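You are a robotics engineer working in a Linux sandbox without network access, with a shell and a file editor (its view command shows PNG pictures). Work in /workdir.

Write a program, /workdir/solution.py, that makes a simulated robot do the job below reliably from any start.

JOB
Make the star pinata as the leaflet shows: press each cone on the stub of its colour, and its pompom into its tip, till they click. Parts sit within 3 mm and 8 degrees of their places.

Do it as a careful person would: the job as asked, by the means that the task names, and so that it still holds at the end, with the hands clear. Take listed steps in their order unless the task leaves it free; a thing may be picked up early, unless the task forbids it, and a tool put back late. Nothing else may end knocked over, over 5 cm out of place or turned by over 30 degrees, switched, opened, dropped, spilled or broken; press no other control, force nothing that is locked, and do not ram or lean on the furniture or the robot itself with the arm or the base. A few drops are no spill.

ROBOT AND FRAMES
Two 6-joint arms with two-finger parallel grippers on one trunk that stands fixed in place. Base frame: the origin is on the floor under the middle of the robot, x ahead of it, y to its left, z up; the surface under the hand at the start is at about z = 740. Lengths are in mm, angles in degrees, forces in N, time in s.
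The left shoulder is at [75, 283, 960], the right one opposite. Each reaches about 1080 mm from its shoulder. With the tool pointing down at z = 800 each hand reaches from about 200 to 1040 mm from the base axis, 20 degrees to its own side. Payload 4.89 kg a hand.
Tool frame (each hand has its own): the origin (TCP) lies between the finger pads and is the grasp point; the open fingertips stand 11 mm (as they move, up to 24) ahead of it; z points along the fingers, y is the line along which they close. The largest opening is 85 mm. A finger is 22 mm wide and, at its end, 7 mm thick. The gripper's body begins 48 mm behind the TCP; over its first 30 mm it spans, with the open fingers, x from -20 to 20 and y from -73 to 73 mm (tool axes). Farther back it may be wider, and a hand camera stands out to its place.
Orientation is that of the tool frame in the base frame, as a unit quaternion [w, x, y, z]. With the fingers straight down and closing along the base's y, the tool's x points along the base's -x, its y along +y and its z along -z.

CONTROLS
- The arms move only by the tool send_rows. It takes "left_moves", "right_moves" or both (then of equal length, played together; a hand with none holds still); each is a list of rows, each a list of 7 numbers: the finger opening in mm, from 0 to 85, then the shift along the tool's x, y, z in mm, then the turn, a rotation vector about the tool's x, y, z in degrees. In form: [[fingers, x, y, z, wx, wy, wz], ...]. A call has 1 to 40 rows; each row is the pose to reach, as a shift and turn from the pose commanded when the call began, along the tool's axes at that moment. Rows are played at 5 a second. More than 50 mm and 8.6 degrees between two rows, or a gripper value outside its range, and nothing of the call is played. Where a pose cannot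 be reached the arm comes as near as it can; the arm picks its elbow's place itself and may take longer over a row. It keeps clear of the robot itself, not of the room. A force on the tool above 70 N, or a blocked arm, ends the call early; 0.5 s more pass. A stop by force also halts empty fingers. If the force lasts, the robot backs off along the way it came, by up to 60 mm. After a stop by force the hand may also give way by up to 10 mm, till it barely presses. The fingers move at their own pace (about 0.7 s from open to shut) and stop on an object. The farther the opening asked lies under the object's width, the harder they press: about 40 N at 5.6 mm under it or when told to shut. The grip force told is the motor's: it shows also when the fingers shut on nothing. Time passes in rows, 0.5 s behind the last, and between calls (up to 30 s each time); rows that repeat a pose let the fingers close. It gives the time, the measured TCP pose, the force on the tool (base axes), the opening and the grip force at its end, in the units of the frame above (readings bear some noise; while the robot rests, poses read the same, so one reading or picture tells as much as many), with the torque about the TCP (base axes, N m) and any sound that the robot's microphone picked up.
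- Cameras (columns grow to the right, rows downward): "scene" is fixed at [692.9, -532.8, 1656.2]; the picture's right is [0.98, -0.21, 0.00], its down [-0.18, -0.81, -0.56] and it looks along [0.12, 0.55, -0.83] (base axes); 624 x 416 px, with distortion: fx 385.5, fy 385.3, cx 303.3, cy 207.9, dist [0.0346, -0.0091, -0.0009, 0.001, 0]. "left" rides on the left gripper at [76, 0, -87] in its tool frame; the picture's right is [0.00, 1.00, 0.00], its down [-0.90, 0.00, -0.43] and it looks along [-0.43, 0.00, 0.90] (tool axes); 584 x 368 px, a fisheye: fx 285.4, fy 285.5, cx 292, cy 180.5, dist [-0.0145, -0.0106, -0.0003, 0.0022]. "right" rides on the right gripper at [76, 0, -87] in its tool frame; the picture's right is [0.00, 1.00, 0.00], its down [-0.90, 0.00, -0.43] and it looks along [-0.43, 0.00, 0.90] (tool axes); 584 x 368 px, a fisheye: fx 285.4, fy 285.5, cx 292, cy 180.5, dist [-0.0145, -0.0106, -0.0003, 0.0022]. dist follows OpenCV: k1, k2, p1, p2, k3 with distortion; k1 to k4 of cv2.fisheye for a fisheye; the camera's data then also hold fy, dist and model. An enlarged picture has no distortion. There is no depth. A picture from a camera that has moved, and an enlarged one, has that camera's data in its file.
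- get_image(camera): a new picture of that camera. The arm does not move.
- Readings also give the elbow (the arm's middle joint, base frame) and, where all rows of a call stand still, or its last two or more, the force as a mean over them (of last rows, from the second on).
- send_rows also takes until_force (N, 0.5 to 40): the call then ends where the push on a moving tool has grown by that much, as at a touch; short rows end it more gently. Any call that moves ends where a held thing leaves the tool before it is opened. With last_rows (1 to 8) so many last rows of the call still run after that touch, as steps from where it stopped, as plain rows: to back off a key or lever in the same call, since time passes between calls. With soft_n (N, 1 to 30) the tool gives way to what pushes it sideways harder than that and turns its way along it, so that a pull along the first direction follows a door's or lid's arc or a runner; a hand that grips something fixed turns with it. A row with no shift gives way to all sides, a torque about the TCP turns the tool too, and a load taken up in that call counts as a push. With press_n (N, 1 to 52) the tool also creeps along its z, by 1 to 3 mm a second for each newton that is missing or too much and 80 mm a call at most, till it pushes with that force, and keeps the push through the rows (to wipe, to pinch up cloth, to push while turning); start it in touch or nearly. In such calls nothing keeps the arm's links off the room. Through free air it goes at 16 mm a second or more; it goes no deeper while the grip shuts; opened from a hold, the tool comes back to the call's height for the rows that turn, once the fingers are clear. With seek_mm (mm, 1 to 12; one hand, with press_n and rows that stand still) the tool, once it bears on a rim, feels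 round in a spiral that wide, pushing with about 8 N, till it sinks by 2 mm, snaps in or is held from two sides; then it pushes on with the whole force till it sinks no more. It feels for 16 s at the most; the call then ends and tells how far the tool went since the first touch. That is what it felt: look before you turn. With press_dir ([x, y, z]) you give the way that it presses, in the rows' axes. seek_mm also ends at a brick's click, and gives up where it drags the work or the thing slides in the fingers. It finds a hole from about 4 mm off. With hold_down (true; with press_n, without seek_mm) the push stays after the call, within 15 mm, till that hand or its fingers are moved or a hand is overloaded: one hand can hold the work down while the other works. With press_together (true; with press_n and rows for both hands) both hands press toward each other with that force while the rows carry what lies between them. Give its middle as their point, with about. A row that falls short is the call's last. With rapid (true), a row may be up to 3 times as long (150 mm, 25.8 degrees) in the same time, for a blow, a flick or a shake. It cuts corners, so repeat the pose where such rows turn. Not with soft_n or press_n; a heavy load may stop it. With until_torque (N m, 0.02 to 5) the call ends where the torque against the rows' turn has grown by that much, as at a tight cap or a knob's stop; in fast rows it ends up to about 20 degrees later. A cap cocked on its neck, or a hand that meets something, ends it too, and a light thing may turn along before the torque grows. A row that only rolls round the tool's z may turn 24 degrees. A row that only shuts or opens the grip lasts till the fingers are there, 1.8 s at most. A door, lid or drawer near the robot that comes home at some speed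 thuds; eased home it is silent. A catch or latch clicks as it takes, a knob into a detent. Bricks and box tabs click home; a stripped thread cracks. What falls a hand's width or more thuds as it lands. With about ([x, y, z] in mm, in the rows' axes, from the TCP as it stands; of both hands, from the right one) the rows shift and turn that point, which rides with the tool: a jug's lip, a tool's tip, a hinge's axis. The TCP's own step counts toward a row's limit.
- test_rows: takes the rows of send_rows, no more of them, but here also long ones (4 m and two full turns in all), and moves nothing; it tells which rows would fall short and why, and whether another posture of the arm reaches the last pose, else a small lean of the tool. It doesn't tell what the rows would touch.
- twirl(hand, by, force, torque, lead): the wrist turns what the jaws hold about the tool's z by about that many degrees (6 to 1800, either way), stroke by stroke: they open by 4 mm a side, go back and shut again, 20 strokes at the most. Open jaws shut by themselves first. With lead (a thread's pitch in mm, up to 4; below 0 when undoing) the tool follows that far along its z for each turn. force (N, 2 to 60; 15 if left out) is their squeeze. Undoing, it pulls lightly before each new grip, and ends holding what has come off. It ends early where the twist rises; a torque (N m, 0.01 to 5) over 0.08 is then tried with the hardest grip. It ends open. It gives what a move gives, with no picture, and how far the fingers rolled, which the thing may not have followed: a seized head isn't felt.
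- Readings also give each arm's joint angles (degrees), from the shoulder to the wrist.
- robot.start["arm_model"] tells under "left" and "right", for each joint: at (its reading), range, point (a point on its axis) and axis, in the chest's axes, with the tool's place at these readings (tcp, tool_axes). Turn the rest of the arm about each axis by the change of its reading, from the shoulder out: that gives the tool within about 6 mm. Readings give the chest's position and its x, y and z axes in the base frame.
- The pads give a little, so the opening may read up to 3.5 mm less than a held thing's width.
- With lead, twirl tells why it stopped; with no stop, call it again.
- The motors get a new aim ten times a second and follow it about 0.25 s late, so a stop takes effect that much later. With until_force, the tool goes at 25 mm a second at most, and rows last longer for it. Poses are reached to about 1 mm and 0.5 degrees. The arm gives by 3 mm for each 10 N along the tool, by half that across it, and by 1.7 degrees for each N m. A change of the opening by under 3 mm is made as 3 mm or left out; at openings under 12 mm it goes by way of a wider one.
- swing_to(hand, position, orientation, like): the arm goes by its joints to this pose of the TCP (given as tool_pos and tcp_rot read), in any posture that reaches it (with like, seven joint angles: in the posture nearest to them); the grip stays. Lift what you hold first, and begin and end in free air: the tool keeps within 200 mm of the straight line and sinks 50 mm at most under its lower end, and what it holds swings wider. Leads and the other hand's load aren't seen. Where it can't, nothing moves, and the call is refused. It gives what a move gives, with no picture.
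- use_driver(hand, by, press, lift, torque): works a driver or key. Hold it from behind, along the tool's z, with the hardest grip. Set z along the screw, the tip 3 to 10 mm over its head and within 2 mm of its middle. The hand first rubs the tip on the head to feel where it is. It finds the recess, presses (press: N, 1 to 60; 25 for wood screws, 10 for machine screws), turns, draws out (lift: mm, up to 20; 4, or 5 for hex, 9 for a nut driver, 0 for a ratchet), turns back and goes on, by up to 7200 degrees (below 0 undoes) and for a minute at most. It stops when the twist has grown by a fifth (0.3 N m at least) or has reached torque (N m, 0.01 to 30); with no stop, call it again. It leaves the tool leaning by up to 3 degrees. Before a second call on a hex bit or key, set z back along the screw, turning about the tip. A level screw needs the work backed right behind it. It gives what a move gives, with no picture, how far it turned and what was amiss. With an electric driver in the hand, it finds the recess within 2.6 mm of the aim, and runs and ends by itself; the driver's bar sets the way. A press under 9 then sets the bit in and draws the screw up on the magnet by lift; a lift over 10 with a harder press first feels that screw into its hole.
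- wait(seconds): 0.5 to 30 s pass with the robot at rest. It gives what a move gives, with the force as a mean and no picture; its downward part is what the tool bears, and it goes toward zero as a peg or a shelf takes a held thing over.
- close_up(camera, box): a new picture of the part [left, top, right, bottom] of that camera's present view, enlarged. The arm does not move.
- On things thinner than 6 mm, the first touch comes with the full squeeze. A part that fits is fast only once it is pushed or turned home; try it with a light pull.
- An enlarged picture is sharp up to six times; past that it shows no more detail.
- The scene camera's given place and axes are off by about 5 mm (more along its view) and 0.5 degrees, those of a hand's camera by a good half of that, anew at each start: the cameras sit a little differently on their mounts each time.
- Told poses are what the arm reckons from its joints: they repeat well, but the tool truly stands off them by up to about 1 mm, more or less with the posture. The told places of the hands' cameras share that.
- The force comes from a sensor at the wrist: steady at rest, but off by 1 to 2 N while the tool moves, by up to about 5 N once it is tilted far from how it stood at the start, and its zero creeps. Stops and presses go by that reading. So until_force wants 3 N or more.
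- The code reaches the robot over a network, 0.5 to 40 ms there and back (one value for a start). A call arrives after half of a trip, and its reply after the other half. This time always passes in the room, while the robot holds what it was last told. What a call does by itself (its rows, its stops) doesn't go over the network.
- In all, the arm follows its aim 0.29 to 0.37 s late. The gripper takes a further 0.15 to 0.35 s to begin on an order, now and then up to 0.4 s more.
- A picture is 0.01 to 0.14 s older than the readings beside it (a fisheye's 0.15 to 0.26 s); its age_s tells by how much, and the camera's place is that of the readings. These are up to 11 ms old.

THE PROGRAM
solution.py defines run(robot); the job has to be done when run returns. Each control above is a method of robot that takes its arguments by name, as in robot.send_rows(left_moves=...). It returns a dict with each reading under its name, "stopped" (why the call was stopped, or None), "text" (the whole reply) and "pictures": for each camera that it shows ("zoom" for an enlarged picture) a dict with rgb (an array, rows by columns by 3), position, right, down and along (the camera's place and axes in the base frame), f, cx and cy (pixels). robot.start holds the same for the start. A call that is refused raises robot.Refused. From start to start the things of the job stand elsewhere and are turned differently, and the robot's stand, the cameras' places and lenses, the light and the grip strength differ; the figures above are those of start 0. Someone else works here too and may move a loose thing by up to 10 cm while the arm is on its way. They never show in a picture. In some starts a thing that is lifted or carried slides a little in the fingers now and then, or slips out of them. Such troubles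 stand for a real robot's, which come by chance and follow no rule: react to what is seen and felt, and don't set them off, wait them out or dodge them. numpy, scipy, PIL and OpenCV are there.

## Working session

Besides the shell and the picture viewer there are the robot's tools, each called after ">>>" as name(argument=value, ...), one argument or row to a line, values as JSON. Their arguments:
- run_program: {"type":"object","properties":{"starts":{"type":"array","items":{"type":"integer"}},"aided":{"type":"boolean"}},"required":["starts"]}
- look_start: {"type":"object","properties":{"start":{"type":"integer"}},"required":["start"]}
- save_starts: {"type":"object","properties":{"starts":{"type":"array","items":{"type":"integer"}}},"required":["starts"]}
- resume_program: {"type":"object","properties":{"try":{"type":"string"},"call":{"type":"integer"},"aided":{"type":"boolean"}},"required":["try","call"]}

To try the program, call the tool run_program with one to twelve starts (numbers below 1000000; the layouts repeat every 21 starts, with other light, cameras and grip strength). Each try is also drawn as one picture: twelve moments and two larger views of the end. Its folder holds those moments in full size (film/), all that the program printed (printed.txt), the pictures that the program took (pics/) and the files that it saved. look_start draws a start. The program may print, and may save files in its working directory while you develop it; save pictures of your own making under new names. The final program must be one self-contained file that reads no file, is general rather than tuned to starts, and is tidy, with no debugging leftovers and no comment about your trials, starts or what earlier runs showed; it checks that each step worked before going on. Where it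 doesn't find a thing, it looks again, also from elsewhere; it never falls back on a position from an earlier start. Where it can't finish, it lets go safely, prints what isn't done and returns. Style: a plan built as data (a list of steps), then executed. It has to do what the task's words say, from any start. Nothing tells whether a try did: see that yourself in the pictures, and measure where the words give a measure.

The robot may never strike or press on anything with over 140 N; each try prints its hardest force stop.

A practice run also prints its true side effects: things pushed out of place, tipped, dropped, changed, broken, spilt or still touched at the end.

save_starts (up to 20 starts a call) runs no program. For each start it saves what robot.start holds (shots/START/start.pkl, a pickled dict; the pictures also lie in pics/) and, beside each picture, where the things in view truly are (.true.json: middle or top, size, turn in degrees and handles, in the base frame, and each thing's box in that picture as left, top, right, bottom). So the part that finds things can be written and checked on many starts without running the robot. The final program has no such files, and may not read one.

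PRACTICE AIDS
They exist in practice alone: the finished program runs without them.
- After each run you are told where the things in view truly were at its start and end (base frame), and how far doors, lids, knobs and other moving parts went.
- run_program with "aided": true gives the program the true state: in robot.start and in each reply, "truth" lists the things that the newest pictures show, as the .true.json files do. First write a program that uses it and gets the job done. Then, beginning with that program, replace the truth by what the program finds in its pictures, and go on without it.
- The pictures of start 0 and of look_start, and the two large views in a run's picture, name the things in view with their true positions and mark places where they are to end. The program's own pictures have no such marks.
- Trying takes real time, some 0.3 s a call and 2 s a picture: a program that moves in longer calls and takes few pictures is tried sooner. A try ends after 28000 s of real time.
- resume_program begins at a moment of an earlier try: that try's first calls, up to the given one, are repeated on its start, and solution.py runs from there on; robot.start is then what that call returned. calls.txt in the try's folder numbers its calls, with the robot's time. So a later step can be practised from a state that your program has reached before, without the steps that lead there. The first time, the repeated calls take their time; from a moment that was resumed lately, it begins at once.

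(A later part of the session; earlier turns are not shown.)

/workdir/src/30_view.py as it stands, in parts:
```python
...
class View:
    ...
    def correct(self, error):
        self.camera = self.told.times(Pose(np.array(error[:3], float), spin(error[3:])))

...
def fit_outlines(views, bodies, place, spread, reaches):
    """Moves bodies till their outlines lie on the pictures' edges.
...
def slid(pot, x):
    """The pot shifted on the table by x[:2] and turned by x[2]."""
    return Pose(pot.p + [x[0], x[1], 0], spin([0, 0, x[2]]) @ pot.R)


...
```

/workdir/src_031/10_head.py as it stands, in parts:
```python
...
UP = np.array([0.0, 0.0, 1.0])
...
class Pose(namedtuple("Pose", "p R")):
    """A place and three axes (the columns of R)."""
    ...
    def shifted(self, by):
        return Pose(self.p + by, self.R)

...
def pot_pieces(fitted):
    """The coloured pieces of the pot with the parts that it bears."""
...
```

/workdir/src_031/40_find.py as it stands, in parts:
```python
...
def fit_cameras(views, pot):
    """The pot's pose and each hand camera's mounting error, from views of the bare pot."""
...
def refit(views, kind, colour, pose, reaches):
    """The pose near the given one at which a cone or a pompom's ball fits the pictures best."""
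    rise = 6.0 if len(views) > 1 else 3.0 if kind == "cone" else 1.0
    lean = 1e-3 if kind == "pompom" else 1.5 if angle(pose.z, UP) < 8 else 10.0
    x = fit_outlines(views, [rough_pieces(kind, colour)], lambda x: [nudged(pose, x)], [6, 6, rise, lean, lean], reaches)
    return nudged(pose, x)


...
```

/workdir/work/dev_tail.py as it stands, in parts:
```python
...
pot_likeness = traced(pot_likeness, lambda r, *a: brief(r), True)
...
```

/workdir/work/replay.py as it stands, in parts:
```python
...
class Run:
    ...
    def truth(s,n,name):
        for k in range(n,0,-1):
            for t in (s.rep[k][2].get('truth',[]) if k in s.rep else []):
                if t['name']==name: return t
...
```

```bash
cd /workdir && cat work/slips.py; python work/slips.py 031 all | cut -c1-200 | head -150
```

```text
import re,sys,glob
for f in sorted(glob.glob(f'runs/{sys.argv[1]}_start*/printed.txt'),key=lambda f:int(re.search(r'start(\d+)',f)[1])):
    L=open(f).read().split('\n'); print('---',f)
    for i,l in enumerate(L):
        m=re.match(r'\s*take \((\w+), (\w+)\)',l)
        if m:
            load=re.search(r'load <(\[.*?\]).*tilt (\S+) x',next(x for x in L[i::-1] if 'choose_grasp' in x))
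            out=''
            for x in L[i+1:i+30]:
                g=re.search(r'gap (\S+ of \S+)',x)
                if g and re.search(r'#\d+ t\d+ [LR] 5 rows',x) and not out: out=g[1]
                if 'left the tool' in x: out+='  DROP '+re.search(r'#\d+.*?\]',x)[0]+re.search(r'row \d+',x)[0]; break
                if '= measure' in x:
                    q=re.search(r'moved (\[.*?\] \S+)',x); out+='  '+(q[1] if q else 'unseen'); break
                if re.match(r'fit ',x): out+='  '+x; break
                if re.match(r'\s*take',x): out+='  (regrasp)'; break
            big=re.search(r'DROP|unseen|fit |regrasp',out) or float(out.split()[-1])>6 or max(abs(float(v)) for v in re.search(r'\[(.*?)\]',out)[1].split())>3.5
            if big or len(sys.argv)>2: print(i,m[1],m[2],load[1],load[2],'|',out)
--- runs/031_start1/printed.txt
117 cone orange [-37.9   0.   15.3] 95.0 | 39.7/9 of 35.3  [-0.   0.2  0.9] 0.1
181 cone blue [-51.8   0.   24.5] 95.0 | 33.6/8 of 30.0  [ 0.9  0.7 -0.2] 1.0
243 cone green [-36.9   0.   21.2] 104.0 | 40.0/9 of 35.7  [ 1.  -0.8  3.3] 6.1
313 cone red [-36.9   0.   21.2] 104.0 | 39.7/8 of 35.6  [ 1.6 -1.9  0.6] 0.5
377 cone purple [-36.9   0.   21.2] 104.0 | 39.7/9 of 35.4  [ 2.  -4.   1.2] 3.2
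444 cone pink [-36.9   0.   26.2] 104.0 | 40.0/9 of 35.5  [1.1 0.1 1.4] 1.0
494 cone yellow [-36.9   0.   26.2] 104.0 | 39.7/9 of 35.4  [-0.5  2.  -1.6] 0.9
570 pompom orange [ 4.5  0.  20. ] 152.0 | 25.9/24 of 17.0  [-0.2  0.8  0.3] 12.3
663 pompom blue [ 0.  0. 20.] 152.0 |   fit pompom blue: the fingers did not get round the blue pompom
702 pompom blue [-0. -0. 20.] 152.0 |   fit pompom blue: the fingers did not get round the blue pompom
741 pompom blue [ 0.  0. 20.] 152.0 |   fit pompom blue: the right arm fell short
779 pompom blue [ 0.  0. 20.] 152.0 |   fit pompom blue: the right arm fell short
--- runs/031_start2/printed.txt
134 cone orange [-36.9   0.   21.2] 104.0 | 39.7/11 of 35.7  [ 0.  -0.1  0.9] 1.3
198 cone blue [-13.9  -0.   15.2] 95.0 | 44.5/10 of 40.4  (regrasp)
217 cone blue [-36.9   0.   26.2] 104.0 | 39.7/14 of 35.6  [ 0.1 -0.3  0.5] 0.7
281 cone green [-36.9  -0.   26.2] 104.0 | 39.7/11 of 35.3  [ 0.  -0.4 -0.1] 0.6
346 cone red [-36.9   0.   21.2] 104.0 | 39.0/9 of 35.8  [ 0.3 -0.9  1.1] 0.6
411 cone purple [37.9  0.  15.3] 95.0 | 39.7/12 of 35.1  (regrasp)
430 cone purple [-36.9   0.   21.2] 104.0 | 39.7/12 of 35.8  [ 0.3 -0.4  0.5] 0.7
492 cone pink [-36.9  -0.   21.2] 104.0 | 39.0/11 of 35.5  [ 0.9 -0.6  1.3] 2.1
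542 cone yellow [36.9 -0.  26.2] 104.0 | 39.0/10 of 35.9  [-1.4  0.2  0.6] 0.9
624 pompom orange [ 4.5  0.  20. ] 127.0 | 26.9/25 of 17.0  (regrasp)
643 pompom orange [ 0. -0. 18.] 114.0 | 25.6/29 of 17.0  [-0.1 -0.4  0.7] 2.5
736 pompom blue [ 0.  0. 20.] 152.0 | 25.6/29 of 17.0  [0.1 0.6 1. ] 1.8
829 pompom red [ 0.  0. 20.] 152.0 | 25.3/28 of 17.0  [-0.3  0.9  2.2] 1.4
919 pompom purple [ 4.5  0.  20. ] 114.0 | 26.9/25 of 17.0  (regrasp)
937 pompom purple [ 0.  0. 18.] 114.0 | 25.6/29 of 17.0  [-0.3  0.3 -0.7] 7.6
1027 pompom pink [ 0.  0. 18.] 127.0 | 25.6/29 of 17.0  [1.2 0.4 1.5] 6.2
1122 pompom green [-0.  0. 18.] 114.0 | 25.3/28 of 17.0  [-1.5  0.2 -0.4] 8.1
1177 pompom yellow [-0.  0. 18.] 114.0 | 25.6/29 of 17.0  [ 0.4  1.2 -0.5] 12.0
--- runs/031_start3/printed.txt
134 cone orange [22.3 -0.  42.7] 144.0 | 39.6/12 of 36.8  [-0.7 -0.3  0.8] 1.1
199 cone blue [22.3  0.  42.7] 144.0 | 40.1/10 of 37.1  [-1.   0.2 -0.5] 0.5
263 cone green [-36.9   0.   21.2] 104.0 | 38.9/13 of 35.2  [-0.5 -1.1  1.2] 1.8
328 cone red [-36.9   0.   26.2] 104.0 | 39.1/14 of 35.3  [ 0.1 -3.3  0.8] 1.7
392 cone purple [-36.9   0.   26.2] 104.0 | 39.1/14 of 35.6  [-0.8 -1.   1.6] 1.5
456 cone pink [-36.9  -0.   26.2] 104.0 | 39.6/14 of 35.7  [ 0.7 -0.6  1.7] 0.9
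506 cone yellow [37.9  0.  20.3] 95.0 | 38.4/13 of 35.5  [-1.8  0.2 -0.2] 1.5
581 pompom orange [ 0.  0. 18.] 114.0 | 25.2/36 of 17.0  [ 0.4 -0.8 -1. ] 6.0
--- runs/031_start4/printed.txt
109 cone orange [-36.9   0.   21.2] 104.0 | 39.6/11 of 35.3  [1.2 0.1 1.4] 0.8
171 cone blue [-36.9   0.   21.2] 104.0 | 40.1/13 of 35.5  [0.3 0.7 1.2] 0.4
235 cone green [-36.9   0.   21.2] 104.0 | 39.1/10 of 35.6  [ 1.  -0.9  2. ] 2.2
302 cone red [-37.9   0.    8.7] 85.0 | 38.4/6 of 35.3  DROP #153 t301 L 22 rows  -> [855.4 538.8 801.1]row 21
349 cone red [-36.9  -0.   21.2] 104.0 | 38.9/10 of 35.5  [ 0.3 -0.2  1.8] 1.7
411 cone purple [-36.9   0.   21.2] 104.0 | 39.6/14 of 35.3  [1.5 0.3 1.8] 1.7
475 cone pink [-36.9   0.   21.2] 104.0 | 40.1/13 of 35.5  [ 1.1 -0.1  1.3] 1.2
--- runs/031_start5/printed.txt
119 cone orange [-36.9   0.   21.2] 104.0 | 40.2/19 of 35.9  [0.7 0.  0.8] 1.3
183 cone blue [-36.9  -0.   21.2] 104.0 | 40.2/16 of 35.8  [ 0.6 -0.2  1.5] 0.8
247 cone green [-36.9  -0.   21.2] 104.0 | 40.2/14 of 35.6  [ 0.7 -0.3  1.3] 1.4
310 cone red [-36.9   0.   26.2] 104.0 | 38.6/12 of 35.7  [ 1.9 -0.4  0.2] 1.1
373 cone purple [-36.9   0.   21.2] 104.0 | 39.8/14 of 35.4  [ 2.3 -0.5  1.7] 3.0
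430 cone purple [-36.9   0.   21.2] 104.0 | 40.2/18 of 35.7  [ 0.1 -0.2  1.4] 1.4
494 cone pink [-36.9  -0.   21.2] 104.0 | 39.8/15 of 35.5  [ 0.7 -1.7  2.4] 2.3
548 cone yellow [37.9  0.  20.3] 95.0 | 37.8/10 of 35.5  unseen
614 cone yellow [36.9  0.  21.2] 104.0 | 39.8/14 of 35.5  [0.1 0.8 0.8] 1.0
683 pompom orange [ 0.  0. 20.] 152.0 | 25.7/34 of 17.0  [0.8 0.2 3.1] 0.9
775 pompom blue [ 0.  0. 18.] 114.0 | 26.5/30 of 17.0  (regrasp)
793 pompom blue [-0.  0. 18.] 114.0 |   fit pompom blue: the right arm fell short
831 pompom blue [ 0. -0. 18.] 114.0 |   fit pompom blue: the right arm fell short
869 pompom blue [ 0.  0. 18.] 114.0 |   fit pompom blue: the right arm fell short
907 pompom blue [ 0. -0. 18.] 114.0 |   fit pompom blue: the right arm fell short
--- runs/031_start6/printed.txt
119 cone orange [-36.9   0.   21.2] 104.0 | 40.0/13 of 35.6  [ 0.  -0.1  0.9] 1.0
183 cone blue [-36.9   0.   21.2] 104.0 | 40.0/13 of 35.6  [-0.8 -0.2  1.5] 1.5
247 cone green [-36.9   0.   21.2] 104.0 | 39.2/11 of 35.4  [0.9 0.5 0.8] 1.9
310 cone red [-13.6  -0.   17.4] 104.0 | 44.4/11 of 40.4  (regrasp)
328 cone red [-36.9   0.   26.2] 104.0 | 40.4/14 of 35.8  [-0.4  0.4  2.7] 1.3
392 cone purple [-36.9   0.   21.2] 104.0 | 40.0/12 of 35.3  [0.4 1.  1.7] 1.1
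457 cone pink [-36.9   0.   21.2] 104.0 | 40.0/12 of 35.6  [ 1.3 -0.7  2.3] 3.9
507 cone yellow [-37.9   0.    8.7] 85.0 | 39.6/11 of 35.4  (regrasp)
526 cone yellow [36.9  0.  21.2] 104.0 | 39.6/11 of 35.4  [ 1.7 -0.1  0.9] 2.2
636 pompom orange [ 0.  0. 20.] 152.0 | 25.2/30 of 17.0  [-0.1 -0.5  2.6] 1.0
728 pompom blue [ 0.  0. 20.] 152.0 | 25.2/29 of 17.0  [-0.  -1.   1.4] 0.9
820 pompom red [ 0.  0. 20.] 114.0 | 26.4/30 of 17.0  (regrasp)
839 pompom red [-0.  0. 18.] 114.0 | 25.6/30 of 17.0  unseen
939 pompom purple [ 0.  0. 20.] 114.0 | 26.4/37 of 17.0  (regrasp)
957 pompom purple [ 0. -0. 18.] 114.0 | 25.2/22 of 17.0  [-0.4 -1.5 -0.3] 4.9
1047 pompom pink [-4.5  0.  20. ] 114.0 | 26.4/32 of 17.0  (regrasp)
1065 pompom pink [ 0.  0. 18.] 114.0 | 25.2/23 of 17.0  unseen
1165 pompom green [-4.5 -0.  20. ] 85.0 | 24.4/24 of 17.0  fit pompom green: the green pompom lies badly in the fingers
1221 pompom green [ 0.  0. 18.] 114.0 | 25.6/29 of 17.0  [-1.5 -2.9 -2.7] 4.9
1327 pompom green [ 0. -0. 18.] 114.0 | 25.6/27 of 17.0  [-1.3 -4.  -3.7] 1.8
1428 pompom green [ 0. -0. 18.] 114.0 | 24.8/22 of 17.0  [-0.1 -1.9 -0.5] 4.1
1483 pompom yellow [-0.  0. 18.] 114.0 | 25.6/28 of 17.0  unseen
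1539 pompom yellow [-0.  0. 18.] 114.0 | 25.6/30 of 17.0  unseen
1595 pompom yellow [ 0. -0. 18.] 114.0 | 25.2/26 of 17.0  unseen
1651 pompom yellow [ 0. -0. 18.] 114.0 | 26.0/30 of 17.0  unseen
1707 pompom yellow [ 0.  0. 18.] 114.0 | 25.6/30 of 17.0  unseen
--- runs/031_start7/printed.txt
129 cone orange [17.8  0.  45.6] 152.0 | 39.3/8 of 36.5  [ 0.7  0.6 -1.2] 0.4
193 cone blue [-36.7   0.    7.2] 75.0 | 39.3/12 of 35.6  (regrasp)
211 cone blue [-37.9  -0.   15.3] 95.0 | 38.7/11 of 35.1  [-2.1 -0.3  1.2] 1.5
279 cone blue [-37.9   0.   15.3] 95.0 | 39.3/11 of 35.2  [-0.8 -0.4  1.7] 1.1
344 cone green [-36.9   0.   21.2] 104.0 | 39.5/12 of 35.4  DROP #173 t361 L 18 rows  -> [715.6 256.9 896.6]row 6
394 cone green [-37.9  -0.   20.3] 95.0 | 38.7/10 of 35.5  [-0.5 -0.6  0.5] 1.5
461 cone green [-37.9   0.   15.3] 95.0 | 39.3/11 of 35.3  [-0.8 -0.8  1.8] 2.1
528 cone green [-37.9   0.   15.3] 95.0 | 39.5/12 of 35.4  [-0.6  0.3  2.2] 1.5
595 cone green [-37.9   0.   15.3] 95.0 | 39.3/11 of 35.2  [-0.8 -0.5  1.7] 1.4
--- runs/031_start8/printed.txt
129 cone orange [-36.9   0.   21.2] 104.0 | 39.9/12 of 35.6  [ 0.1 -0.2  1.3] 0.5
193 cone blue [22.3  0.  42.7] 144.0 | 38.9/17 of 34.3  [ 1.   0.6 -0. ] 0.8
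258 cone green [-36.9   0.   21.2] 104.0 | 39.6/13 of 35.5  [-0.2 -0.6  1.7] 1.6
321 cone red [-37.9   0.   20.3] 95.0 | 39.9/12 of 35.5  [-1.4 -1.4  1.2] 1.5
388 cone red [-36.9  -0.   21.2] 104.0 | 39.9/12 of 35.5  [ 0.9 -1.9  6.9] 17.0
460 cone red [-36.9   0.   21.2] 104.0 | 39.9/12 of 35.6  [ 0.  -0.   1.4] 1.1
524 cone purple [22.3  0.  42.7] 144.0 | 39.3/7 of 36.6  [0.8 0.3 0.5] 0.5
590 cone pink [-36.9   0.   21.2] 104.0 | 38.3/9 of 35.3  [-0.1 -1.5  1.3] 3.4
640 cone yellow [-36.9  -0.   21.2] 104.0 | 39.9/12 of 35.7  [0.8 1.3 0.5] 0.9
708 pompom orange [ 0.  0. 20.] 152.0 | 25.7/30 of 17.0  [0.  1.  2.9] 1.2
800 pompom blue [ 0. -0. 18.] 114.0 | 24.8/28 of 17.0  (regrasp)
818 pompom blue [ 0.  0. 18.] 114.0 | 24.8/30 of 17.0  [-1.2 -0.4 -1.2] 6.4
910 pompom red [ 0.  0. 20.] 152.0 | 25.7/31 of 17.0  [0.4 0.7 3. ] 1.0
1002 pompom purple [-0.  0. 20.] 114.0 | 25.7/31 of 17.0  [ 0.2 -0.1  0. ] 6.6
1092 pompom pink [-0.  0. 18.] 114.0 | 25.1/31 of 17.0  [-0.5 -0.3  0. ] 4.2
1181 pompom green [ 4.5  0.  20. ] 127.0 | 24.4/28 of 17.0  [-0.3  0.7 -0.9] 1.2
1234 pompom yellow [-0.  0. 18.] 127.0 | 25.7/30 of 17.0  [-0.4  2.6 -0.2] 5.5
1286 pompom yellow [ 0.  0. 18.] 127.0 | 25.1/30 of 17.0  [0.5 1.8 0.7] 5.0
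--- runs/031_start9/printed.txt
109 cone orange [-37.9   0.    8.7] 85.0 | 38.0/11 of 35.3  (regrasp)
127 cone orange [-36.9  -0.   21.2] 104.0 | 39.6/13 of 35.5  [-1.  -0.4  1.8] 1.5
191 cone blue [-36.9   0.   21.2] 104.0 | 38.8/13 of 35.4  [ 0.5 -0.6  2.2] 1.7
253 cone green [-36.9   0.   21.2] 104.0 | 39.2/15 of 35.5  [-0.8 -0.   2.8] 1.5
322 cone red [-50.5   0.   32.6] 104.0 | 33.6/14 of 30.3  [0.  0.4 1.2] 0.5
386 cone purple [37.9  0.   8.7] 85.0 | 39.2/12 of 35.2  (regrasp)
405 cone purple [-36.9   0.   21.2] 104.0 | 40.0/16 of 35.9  [-1.8  0.1  1.6] 1.9
469 cone pink [-36.9   0.   21.2] 104.0 | 39.6/14 of 35.6  [-0.6 -0.6  1.2] 0.7
520 cone yellow [-36.9   0.   21.2] 104.0 | 39.2/12 of 35.2  [0.  1.6 0.3] 2.4
590 pompom orange [ 0.  0. 18.] 114.0 | 25.2/30 of 17.0  [ 0.2 -1.3 -0.7] 1.9
--- runs/031_start10/printed.txt
115 cone orange [-36.9  -0.   21.2] 104.0 | 39.6/12 of 35.3  [-0.3 -0.7 -0.3] 0.6
180 cone blue [-36.9  -0.   21.2] 104.0 | 40.0/12 of 35.4  [ 0.6 -0.   1.1] 0.3
246 cone green [-37.9   0.    8.7] 85.0 | 39.3/12 of 35.2  (regrasp)
265 cone green [-36.9  -0.   21.2] 104.0 | 40.4/12 of 35.7  [0.1 0.4 2.2] 0.9
334 cone red [-36.9   0.   26.2] 104.0 | 38.7/9 of 35.4  [1.6 0.1 0.8] 0.2
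396 cone purple [22.3 -0.  42.7] 144.0 | 38.4/13 of 34.0  [0.4 0.1 1.2] 1.0
463 cone pink [-36.9  -0.   21.2] 104.0 | 40.0/12 of 35.5  [-0.2 -0.8  0.4] 0.4
515 cone yellow [36.9  0.  21.2] 104.0 | 39.6/11 of 35.5  [ 2.  -2.2  3.3] 2.4
597 pompom orange [ 0.  0. 20.] 152.0 | 24.8/30 of 17.0  [0.6 0.8 3. ] 1.1
689 pompom blue [ 4.5  0.  20. ] 127.0 | 24.8/28 of 17.0  [ 1.  -0.5  1.3] 49.1
741 pompom blue [-0.  0. 18.] 114.0 | 24.8/28 of 17.0  [ 1.4 -1.5 -0.9] 5.3
793 pompom blue [ 0. -0. 18.] 114.0 | 25.2/25 of 17.0  [ 0.8 -1.1 -1.2] 6.2
885 pompom red [-0.  0. 20.] 152.0 | 25.2/30 of 17.0  [ 1.2 -0.1  2.7] 1.1
986 pompom purple [-4.5  0.  20. ] 114.0 | 26.8/28 of 17.0  (regrasp)
1005 pompom purple [-0.  0. 18.] 114.0 | 25.2/24 of 17.0  [ 1.  -0.7 -0.3] 6.6
1098 pompom pink [ 4.5  0.  20. ] 127.0 | 27.2/28 of 17.0  DROP #575 t1120 R 10 rows  -> [ 680.8 -413.9  858.1]row 5
1138 pompom pink [ 0.  0. 18.] 114.0 | 25.6/31 of 17.0  [ 0.9  0.1 -0.5] 7.8
```

```bash
cd /workdir && cat > work/t27.py <<'E'
exec(open('/workdir/work/replay.py').read())
np.set_printoptions(precision=1,suppress=True,linewidth=200)
def fit_cameras2(views,pot,sz,h):
    pot=Pose(np.r_[pot.p[:2],h],pot.R)
    def errors(x): return {"left": x[4:10], "right": x[10:16]}
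    def place(x):
        for view in views: view.correct(errors(x)[view.side])
        return [slid(pot, x).shifted(x[3] * UP)]
    x = fit_outlines(views, [pot_pieces([])], place, [10, 10, 10, sz] + [4, 4, 4, 0.4, 0.4, 0.4] * 2, (8, 4, 2, 1, 1))
    return place(x)[0], errors(x)
out={}
for s in map(int,sys.argv[1:]):
    R=Run(f'031_start{s}'); a,b=R.states[1]['n'],R.states[2]['n']
    views=[R.view(n) for n in sorted(R.pic) if a<n<=b][-8:]
    t=R.truth(b,'papered pinata pot')
    for sz,h in ((1,830),(100,830),(0.03,829.3)):
        pot,err=fit_cameras2(views,R.states[1]['world']['pot'],sz,h); out[s,sz]=(tuple(pot),err)
        print(s,sz,pot.p-[*t['centre'][:2],829.3],err['left']*[1,1,1,10,10,10],err['right']*[1,1,1,10,10,10],'like %.3f'%np.mean([pot_likeness(v,pot,[]) for v in views]),flush=True)
    pickle.dump(out,open(f'work/d/cal{sys.argv[1]}.pkl','wb'))
E
(python work/t27.py 1 2 3 4 5 6 > work/p0.txt 2>&1 &) ; python work/t27.py 7 8 9 10 11 12 > work/p1.txt 2>&1; sleep 8; cat work/p0.txt work/p1.txt
```

```text
1 1 [0.5 0.  0.4] [ 2.5 -2.2 -0.7 -1.9 -5.2 -0.3] [-0.4 -0.4  2.1 -0.8 -0.9  0.6] like 0.969
1 100 [0.5 0.  0.3] [ 2.5 -2.3 -0.6 -1.9 -5.2 -0.3] [-0.4 -0.4  2.1 -0.8 -0.9  0.6] like 0.969
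1 0.03 [0.6 0.  0. ] [ 2.5 -2.6 -0.4 -2.2 -5.2 -0.3] [-0.4 -0.8  2.4 -1.1 -1.   0.6] like 0.969
2 1 [ 0.6 -0.1  1. ] [-0.4  1.2  2.7  2.4 -1.2  2.5] [ 3.1 -1.5 -1.4  0.2 -0.5  4.1] like 0.971
2 100 [ 0.6 -0.1  1.1] [-0.4  1.2  2.7  2.4 -1.2  2.5] [ 3.1 -1.4 -1.4  0.2 -0.5  4.1] like 0.971
2 0.03 [ 0.8 -0.1  0. ] [-0.4  0.2  3.5  1.4 -1.1  2.4] [ 2.9 -2.5 -0.5 -0.7 -0.5  4. ] like 0.970
3 1 [ 0.2 -0.4  0.1] [ 2.5  2.4 -4.9 -0.7  1.1 -0.3] [ 0.  -0.5 -0.6 -1.4  3.9 -1.1] like 0.966
3 100 [ 0.2 -0.4  0.1] [ 2.5  2.4 -4.9 -0.7  1.1 -0.3] [ 0.  -0.5 -0.6 -1.4  3.9 -1.1] like 0.966
3 0.03 [ 0.3 -0.4  0. ] [ 2.6  2.2 -4.8 -0.8  1.1 -0.3] [ 0.  -0.6 -0.4 -1.5  3.9 -1.1] like 0.966
4 1 [0.4 0.2 2.4] [-4.7  2.9 -5.2 -0.7  0.5 -0.9] [ 1.4  1.7  0.1  0.1 -3.8 -2.8] like 0.965
4 100 [0.4 0.1 2.5] [-4.7  3.  -5.2 -0.6  0.5 -0.9] [ 1.4  1.7  0.   0.1 -3.8 -2.8] like 0.965
4 0.03 [1.  0.3 0.1] [-4.3  0.3 -3.2 -3.1  0.6 -0.5] [ 1.3 -0.7  2.2 -2.4 -3.9 -2.3] like 0.961
5 1 [0.3 0.1 1.8] [ 1.5  0.6  0.6 -1.2  1.3 -0. ] [-1.5 -3.1 -3.2  2.8  0.8 -1.8] like 0.968
5 100 [0.3 0.1 1.8] [ 1.5  0.6  0.6 -1.2  1.3 -0. ] [-1.5 -3.1 -3.2  2.8  0.8 -1.8] like 0.968
5 0.03 [0.7 0.1 0. ] [ 1.7 -1.2  2.  -2.9  1.4 -0. ] [-1.6 -4.9 -1.7  1.1  0.7 -1.6] like 0.966
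6 1 [-0.2 -0.3  2.5] [-2.9  3.4 -8.9  2.2 -1.9 -3.9] [ 0.4 -1.2 -3.6  6.3 -0.6 -4.8] like 0.956
6 100 [-0.2 -0.3  2.6] [-2.9  3.4 -9.   2.2 -1.9 -3.9] [ 0.4 -1.2 -3.7  6.4 -0.6 -4.8] like 0.956
6 0.03 [ 0.2 -0.5  0.1] [-2.8  1.  -6.8  0.1 -1.8 -3.6] [ 0.4 -3.8 -1.8  4.  -1.1 -4.6] like 0.954
7 1 [-0.2  0.1  0.2] [2.2 0.3 4.4 0.3 2.2 0.4] [ 0.2  1.1 -1.1 -1.8 -1.6 -1.4] like 0.969
7 100 [-0.2  0.1  0.2] [2.2 0.3 4.5 0.3 2.2 0.4] [ 0.2  1.1 -1.1 -1.8 -1.6 -1.4] like 0.969
7 0.03 [-0.1  0.1  0. ] [2.3 0.1 4.6 0.1 2.2 0.4] [ 0.2  0.9 -1.  -2.  -1.6 -1.4] like 0.969
8 1 [0.1 0.1 2.1] [ 1.3  5.3 -7.3  2.4  1.9  0.6] [-0.1  0.2 -1.6  0.6  2.7 -3.7] like 0.964
8 100 [0.  0.1 2.1] [ 1.3  5.3 -7.3  2.4  1.9  0.6] [-0.1  0.3 -1.7  0.7  2.7 -3.7] like 0.964
8 0.03 [0.6 0.3 0. ] [ 1.6  3.1 -5.6  0.2  2.1  0.6] [-0.2 -1.7  0.2 -1.3  2.5 -3.2] like 0.961
9 1 [-0.9 -0.6  2.5] [ 0.1  1.3 -3.1  2.3 -0.4  2. ] [-0.8 -3.5 -4.  -0.4  0.3 -0.4] like 0.961
9 100 [-0.9 -0.6  2.6] [ 0.1  1.4 -3.2  2.4 -0.4  2. ] [-0.8 -3.5 -4.1 -0.3  0.3 -0.4] like 0.961
9 0.03 [-0.3 -0.8  0.1] [ 0.3 -1.  -1.   0.1 -0.3  2.3] [-1.  -5.8 -1.9 -2.4 -0.  -0.3] like 0.958
10 1 [-0.7 -0.3  2.6] [ 0.1  1.3 -6.5  2.6 -2.2  2.3] [ 5.2  2.7 -2.3  1.5 -3.3  0.6] like 0.959
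10 100 [-0.7 -0.3  2.7] [ 0.1  1.4 -6.6  2.7 -2.2  2.3] [ 5.2  2.8 -2.3  1.6 -3.3  0.6] like 0.959
10 0.03 [ 1.  -0.1  0. ] [ 1.  -1.1 -3.7 -0.5 -1.9  2.7] [ 4.3 -0.1  0.6 -2.6 -3.   0.8] like 0.956
11 1 [-0.7 -0.1 -0.2] [-2.4 -1.6 -0.1 -2.3 -2.2 -0.4] [-0.6  0.2 -1.8 -0.6  1.7 -3.2] like 0.961
11 100 [-0.6 -0.1 -0.2] [-2.4 -1.6  0.  -2.4 -2.2 -0.4] [-0.6  0.2 -1.8 -0.6  1.7 -3.2] like 0.961
11 0.03 [-0.8 -0.1 -0. ] [-2.4 -1.4 -0.2 -2.1 -2.2 -0.4] [-0.5  0.4 -2.  -0.4  1.7 -3.2] like 0.961
12 1 [-0.4 -0.   3.7] [-2.6  5.6  0.7  2.2 -0.9 -0.1] [-1.4  3.7 -1.7  1.7  0.3 -1.7] like 0.970
12 100 [-0.4 -0.   3.8] [-2.6  5.6  0.7  2.2 -0.9 -0.1] [-1.4  3.8 -1.8  1.7  0.3 -1.7] like 0.971
12 0.03 [ 0.5 -0.1  0.1] [-2.4  2.2  3.9 -1.  -0.8 -0.2] [-1.6 -0.2  1.2 -2.  -0.3 -1.6] like 0.964
```

```bash
cd /workdir && cat > work/t28.py <<'E'
exec(open('/workdir/work/replay.py').read())
np.set_printoptions(precision=1,suppress=True,linewidth=200)
for s in map(int,sys.argv[1:]):
    R=Run(f'031_start{s}'); a,b=R.states[1]['n'],R.states[2]['n']
    views=[R.view(n) for n in sorted(R.pic) if a<n<=b][-8:]
    t=R.truth(b,'papered pinata pot'); msg=''
    for side in ('left','right'):
        pot,err=fit_cameras([v for v in views if v.side==side],R.states[1]['world']['pot'])
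        msg+=f' {side} {pot.p-[*t["centre"][:2],829.3]}'
    v=views[1]; g=cv2.cvtColor(v.rgb,cv2.COLOR_RGB2GRAY)
    print(s,msg,t['centre'],t.get('size'),'chest',R.states[0]['state']['chest position'],'bright %.2f'%np.median(g),'pot at',R.states[1]['world']['pot'].p,flush=True)
E
(python work/t28.py 1 2 3 4 5 6 > work/p0.txt 2>&1 &) ; python work/t28.py 7 8 9 10 11 12 > work/p1.txt 2>&1; sleep 5; cat work/p0.txt work/p1.txt
```

```text
1  left [0.4 0.1 1.4] right [ 0.5  0.1 -0.1] [791.0, 21.0, 812.0] [110.0, 110.0, 145.0] chest [0.0, -0.0, 959.9] bright 0.42 pot at [790.7  22.5 830. ]
2  left [0.7 0.1 2. ] right [-0.2 -0.3  2.4] [795.0, 81.0, 812.0] [110.0, 110.0, 145.0] chest [-0.2, 0.2, 959.8] bright 0.46 pot at [795.8  79.2 830. ]
3  left [ 0.2 -0.2  0.9] right [-0.  -0.5  1. ] [859.0, 84.0, 812.0] [110.0, 110.0, 145.0] chest [0.0, -0.0, 959.8] bright 0.51 pot at [858.2  79.1 830. ]
4  left [ 0.1 -0.2  1. ] right [ 0.6 -0.   3.3] [769.0, 32.0, 812.0] [110.0, 110.0, 145.0] chest [-0.2, -0.0, 960.1] bright 0.51 pot at [768.5  35.4 830. ]
5  left [ 0.3 -0.3 -0. ] right [0.6 0.  1.9] [811.0, -17.0, 812.0] [110.0, 110.0, 145.0] chest [0.1, 0.1, 960.1] bright 0.40 pot at [810.3 -20.6 830. ]
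6  left [ 0.1 -0.9 -0.9] right [ 0.3 -0.3  2.5] [804.0, -2.0, 812.0] [110.0, 110.0, 145.0] chest [-0.2, -0.2, 960.1] bright 0.45 pot at [811.3  -1.2 830. ]
7  left [0.2 0.2 0.1] right [-0.4  0.   0.4] [851.0, 112.0, 812.0] [110.0, 110.0, 145.0] chest [-0.1, -0.2, 959.9] bright 0.41 pot at [850.  107.4 830. ]
8  left [ 0.  -0.2  0.2] right [0.6 0.3 0.9] [802.0, 116.0, 812.0] [110.0, 110.0, 145.0] chest [0.1, -0.1, 960.2] bright 0.40 pot at [802.8 114.4 830. ]
9  left [-0.5 -1.   0.7] right [-0.7 -0.4  1.2] [761.0, -122.0, 812.0] [110.0, 110.0, 145.0] chest [0.0, -0.1, 959.9] bright 0.43 pot at [ 764.8 -121.6  830. ]
10  left [-0.6 -0.7  0.7] right [ 0.9 -0.3  1.4] [766.0, -54.0, 812.0] [110.0, 110.0, 145.0] chest [-0.1, -0.2, 960.1] bright 0.43 pot at [764.2 -57.3 830. ]
11  left [-0.8 -0.4 -1.5] right [ 0.2 -0.3  1.2] [821.0, 149.0, 812.0] [110.0, 110.0, 145.0] chest [0.2, -0.1, 959.9] bright 0.43 pot at [819.8 152.8 830. ]
12  left [ 0.1 -0.4  1.2] right [-0.1  0.2  2.6] [801.0, 31.0, 812.0] [110.0, 110.0, 145.0] chest [0.0, 0.0, 960.1] bright 0.49 pot at [798.3  32.9 830. ]
```

```bash
cd /workdir && cat > work/t29.py <<'E'
exec(open('/workdir/work/replay.py').read())
import re
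np.set_printoptions(precision=1,suppress=True,linewidth=200)
def cal(views,pot,sz,h,rot=0.4):
    pot=Pose(np.r_[pot.p[:2],h],pot.R)
    def errors(x): return {"left": x[4:10], "right": x[10:16]}
    def place(x):
        for view in views: view.correct(errors(x)[view.side])
        return [slid(pot, x).shifted(x[3] * UP)]
    x = fit_outlines(views, [pot_pieces([])], place, [10, 10, 10, sz] + [4, 4, 4, rot,rot,rot] * 2, (8, 4, 2, 1, 1))
    return errors(x)
for s in map(int,sys.argv[1:]):
    R=Run(f'031_start{s}'); a,b=R.states[1]['n'],R.states[2]['n']
    views=[R.view(n) for n in sorted(R.pic) if a<n<=b][-8:]; p0=R.states[1]['world']['pot']
    C={'A':R.err,'B':cal(views,p0,0.001,829.3),'C':{q:cal([v for v in views if v.side==q],p0,0.001,829.3)[q] for q in ('left','right')}}
    pickle.dump(C,open(f'work/d/cal_{s}.pkl','wb'))
    L=open(R.dir+'/printed.txt').read().split('\n'); E={}
    for i,l in enumerate(L):
        m=re.match(r'\s*take \((\w+), (\w+)\) (\w+)',l)
        if not m: continue
        ns=[int(q[1]) for q in (re.search(r'#(\d+) close_up '+m[3],x) for x in L[:i]) if q][-2:]
        t=R.truth(ns[-1],f'{m[2]} {m[1]}'); vs=[R.view(n) for n in ns]
        pri=[d for k,n,d in R.notes if k=='world' and n>ns[-1]][0]['loose'][m[1],m[2]]
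        for key,err in C.items():
            for v in vs: v.correct(err[v.side])
            p=refit(vs,m[1],m[2],pri,(5,2.5,1.5))
            if m[1]=='cone': E.setdefault((m[1],key),[]).append(p.p+45.9*p.z-t['centre'])
            elif t['tilt']==0: E.setdefault((m[1],key),[]).append(p.p-7*UP-t['centre'])
            elif t['tilt'] in (65,66,67): E.setdefault(('lying',key),[]).append([0,0,p.p[2]-753.5])
    for kind in ('cone','pompom','lying'):
        if (kind,'A') in E: print(s,kind,len(E[kind,'A']),*[f'{k} {np.median(E[kind,k],axis=0)}' for k in C],flush=True)
E
(python work/t29.py 1 2 3 4 5 6 > work/p0.txt 2>&1 &) ; python work/t29.py 7 8 9 10 11 12 > work/p1.txt 2>&1; sleep 5; cat work/p0.txt work/p1.txt
```

```text
1 cone 7 A [0.1 0.1 0.3] B [ 0.1  0.2 -0.1] C [ 0.1  0.2 -0. ]
1 pompom 5 A [-1.1 -0.8  0.9] B [-1.1 -0.8  0.6] C [-1.1 -0.8  0.6]
2 cone 9 A [0.4 0.3 1.1] B [0.3 0.3 0.1] C [0.3 0.4 0.3]
2 pompom 2 A [-1.  -1.2  2.1] B [-1.1 -1.4  1.2] C [-1.4 -1.2  1.3]
2 lying 7 A [ 0.  0. -3.] B [ 0.   0.  -3.7] C [ 0.   0.  -3.8]
3 cone 7 A [ 0.1 -0.  -0.3] B [ 0.1 -0.  -0.5] C [ 0.   0.1 -0.5]
3 lying 1 A [ 0.   0.  -4.1] B [ 0.   0.  -4.2] C [ 0.   0.  -4.2]
4 cone 7 A [-0.1 -0.1  2.8] B [-0.1  0.1  0.1] C [-0.  -0.4  0.3]
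5 cone 9 A [-0.4  0.   2.1] B [-0.2  0.1  0.2] C [-0.2 -0.2  0.2]
5 pompom 1 A [ 0.6 -0.5  2.5] B [ 1.  -0.1  0.4] C [ 1.  -0.2  0.5]
5 lying 5 A [ 0.   0.  -2.6] B [ 0.   0.  -4.7] C [ 0.   0.  -4.5]
6 cone 9 A [-0.2 -0.6  2.8] B [-0.2 -0.3  0.2] C [-0.3 -0.5  0.2]
6 pompom 2 A [-0.8 -1.   3.3] B [-0.6 -0.9  0.7] C [-0.4 -1.   0.9]
6 lying 14 A [ 0.   0.  -1.4] B [ 0.   0.  -4.2] C [ 0.   0.  -3.5]
7 cone 9 A [-0.8  0.4  0.4] B [-0.8  0.4  0.1] C [-0.6  0.5  0.2]
8 cone 9 A [-0.1 -0.2  2.1] B [-0.1  0.3  0.1] C [-0.3 -0.5  0.1]
8 pompom 2 A [-0.2 -0.7  2.7] B [-0.1 -0.3  0.5] C [ 0.1 -0.2  0.5]
8 lying 7 A [ 0.   0.  -1.3] B [ 0.   0.  -3.6] C [ 0.   0.  -3.4]
9 cone 9 A [-0.7 -0.4  2.3] B [-0.4 -0.5  0. ] C [-0.3 -0.6  0.1]
9 lying 1 A [0.  0.  0.5] B [ 0.   0.  -2.2] C [ 0.  0. -2.]
10 cone 8 A [-0.4 -0.8  2.9] B [-0.1 -0.1  0.6] C [-0.4 -0.8  0.1]
10 pompom 2 A [-1.1 -0.3  4.1] B [ 0.3 -0.6  0.9] C [-0.  -0.7  1.2]
10 lying 8 A [ 0.   0.  -1.7] B [ 0.   0.  -2.4] C [ 0.   0.  -2.5]
11 cone 7 A [-1.1 -0.3 -0.3] B [-1.1 -0.2 -0.1] C [-1.2 -0.4 -0.3]
11 pompom 2 A [-2.2  0.5  1.3] B [-2.2  0.5  1.4] C [-1.6 -0.1  1.5]
11 lying 6 A [ 0.   0.  -3.2] B [ 0.   0.  -3.1] C [ 0.  0. -3.]
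12 cone 9 A [ 0.1 -0.4  3.9] B [ 0.2 -0.2 -0.5] C [ 0.2 -0.4 -0.5]
12 pompom 1 A [-1.3 -0.4  4.3] B [-1.6 -1.   0.9] C [-1.4 -0.6  1.1]
12 lying 12 A [0.  0.  0.3] B [ 0.   0.  -4.5] C [ 0.   0.  -3.9]
```

```bash
cd /workdir && grep -h "= locate [23]/[23] views [a-z]* pompom" runs/031_start{2,6,8,10,12}/printed.txt | sed 's/ *= locate//' | cut -c1-170 | awk 'NR%2==0' | head -50
```

```text
 3/3 views orange pompom mid [ 692.7 -226.3  750.3] az 111 tilt 64 [truth #327 [ 692. -226.  749.] tilt 66 yaw -118.0] like (0.83, 0.86, 0.94) (0.8s)
 2/2 views blue pompom mid [ 865.  -195.9  768.8] az 0 tilt 0 [truth #387 [ 865. -195.  768.] tilt 0 yaw -90.0] like (0.96, 0.96) (0.7s)
 2/2 views purple pompom mid [ 908.3 -342.9  750.6] az -91 tilt 65 [truth #480 [ 909. -342.  750.] tilt 66 yaw 92.0] like (0.76, 0.80) (0.4s)
 2/2 views pink pompom mid [ 818.5 -401.   749.5] az 161 tilt 59 [truth #539 [ 818. -401.  749.] tilt 66 yaw -42.0] like (0.96, 0.88) (0.6s)
 2/2 views yellow pompom mid [ 668.4 -391.1  751.9] az -8 tilt 77 [truth #620 [ 669. -391.  750.] tilt 66 yaw 172.0] like (0.87, 0.85) (0.4s)
 2/2 views blue pompom mid [ 865.8 -295.4  768.9] az 0 tilt 0 [truth #374 [ 865. -295.  768.] tilt 0 yaw -90.0] like (0.95, 0.93) (0.8s)
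 2/2 views red pompom mid [ 798.9 -533.8  750.2] az -69 tilt 64 [truth #434 [ 799. -534.  749.] tilt 66 yaw 91.0] like (0.92, 0.90) (0.6s)
 2/2 views purple pompom mid [ 776.9 -533.6  750.6] az -70 tilt 66 [truth #497 [ 777. -534.  749.] tilt 66 yaw 58.0] like (0.83, 0.81) (0.4s)
 2/2 views pink pompom mid [ 774.8 -535.2  750.4] az -37 tilt 66 [truth #556 [ 775. -535.  749.] tilt 66 yaw 121.0] like (0.80, 0.62) (0.5s)
 2/2 views green pompom mid [ 738.3 -514.2  750.3] az -67 tilt 66 [truth #639 [ 738. -514.  749.] tilt 66 yaw 92.0] like (0.89, 0.85) (0.5s)
 2/2 views green pompom mid [ 736.4 -509.7  750.3] az -67 tilt 65 [truth #760 [ 736. -510.  749.] tilt 66 yaw 91.0] like (0.88, 0.84) (0.5s)
 2/2 views yellow pompom mid [ 738.1 -515.   750.5] az -67 tilt 65 [truth #820 [ 738. -515.  749.] tilt 66 yaw 135.0] like (0.80, 0.69) (0.4s)
 2/2 views yellow pompom mid [ 736.5 -514.6  750.6] az -66 tilt 67 [truth #880 [ 737. -515.  749.] tilt 66 yaw 135.0] like (0.80, 0.72) (0.4s)
 2/2 views orange pompom mid [736.6 -94.9 768.8] az 0 tilt 0 [truth #356 [735. -95. 768.] tilt 0 yaw -90.0] like (0.93, 0.90) (0.8s)
 2/2 views blue pompom mid [ 713.5 -335.   750.3] az -75 tilt 65 [truth #414 [ 713. -336.  749.] tilt 66 yaw -178.0] like (0.92, 0.84) (0.5s)
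 2/2 views purple pompom mid [ 675.8 -151.   750.7] az -87 tilt 70 [truth #508 [ 676. -152.  750.] tilt 66 yaw 91.0] like (0.94, 0.87) (0.7s)
 2/2 views green pompom mid [ 681.9 -217.7  750.6] az 121 tilt 65 [truth #602 [ 682. -217.  750.] tilt 66 yaw -60.0] like (0.96, 0.93) (0.4s)
 2/2 views yellow pompom mid [ 736.2 -327.8  750. ] az 36 tilt 62 [truth #660 [ 736. -327.  749.] tilt 66 yaw -91.0] like (0.84, 0.87) (0.4s)
 2/2 views blue pompom mid [ 756.8 -427.2  750.1] az -137 tilt 60 [truth #356 [ 755. -426.  755.] tilt 111 yaw -104.0] like (0.86, 0.89) (0.4s)
 2/2 views blue pompom mid [ 736.1 -474.1  750. ] az -71 tilt 62 [truth #408 [ 735. -475.  749.] tilt 66 yaw 132.0] like (0.91, 0.86) (0.4s)
 2/2 views purple pompom mid [ 840.1 -419.6  750.7] az 175 tilt 64 [truth #508 [ 840. -420.  750.] tilt 66 yaw -5.0] like (0.91, 0.95) (0.5s)
 2/2 views pink pompom mid [ 693.5 -379.2  749.8] az -100 tilt 57 [truth #570 [ 694. -378.  750.] tilt 66 yaw 107.0] like (0.88, 0.83) (0.6s)
 2/2 views green pompom mid [ 671.3 -273.8  750.1] az 44 tilt 63 [truth #639 [ 672. -274.  749.] tilt 66 yaw -158.0] like (0.88, 0.89) (0.7s)
 2/2 views orange pompom mid [ 693.8 -156.1  750.4] az -119 tilt 63 [truth #362 [ 695. -156.  750.] tilt 66 yaw 63.0] like (0.81, 0.92) (0.5s)
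 2/2 views orange pompom mid [ 712.6 -351.9  751.3] az 89 tilt 69 [truth #384 [ 712. -352.  749.] tilt 66 yaw 110.0] like (0.92, 0.89) (0.8s)
 2/2 views blue pompom mid [ 739.7 -384.   751.1] az -60 tilt 69 [truth #476 [ 740. -385.  749.] tilt 66 yaw -163.0] like (0.90, 0.87) (0.4s)
 2/2 views purple pompom mid [ 654.1 -334.3  751.3] az -84 tilt 70 [truth #610 [ 654. -335.  750.] tilt 66 yaw 94.0] like (0.93, 0.87) (0.5s)
 2/2 views pink pompom mid [ 837.4 -373.9  751. ] az -53 tilt 68 [truth #698 [ 837. -375.  749.] tilt 66 yaw 74.0] like (0.89, 0.88) (0.5s)
 2/2 views yellow pompom mid [ 945.3 -130.1  750.8] az 27 tilt 68 [truth #790 [ 946. -129.  750.] tilt 66 yaw -152.0] like (0.85, 0.78) (0.5s)
 2/2 views yellow pompom mid [ 735.4 -376.6  749.8] az -54 tilt 59 [truth #850 [ 735. -376.  749.] tilt 66 yaw 103.0] like (0.89, 0.85) (0.5s)
```

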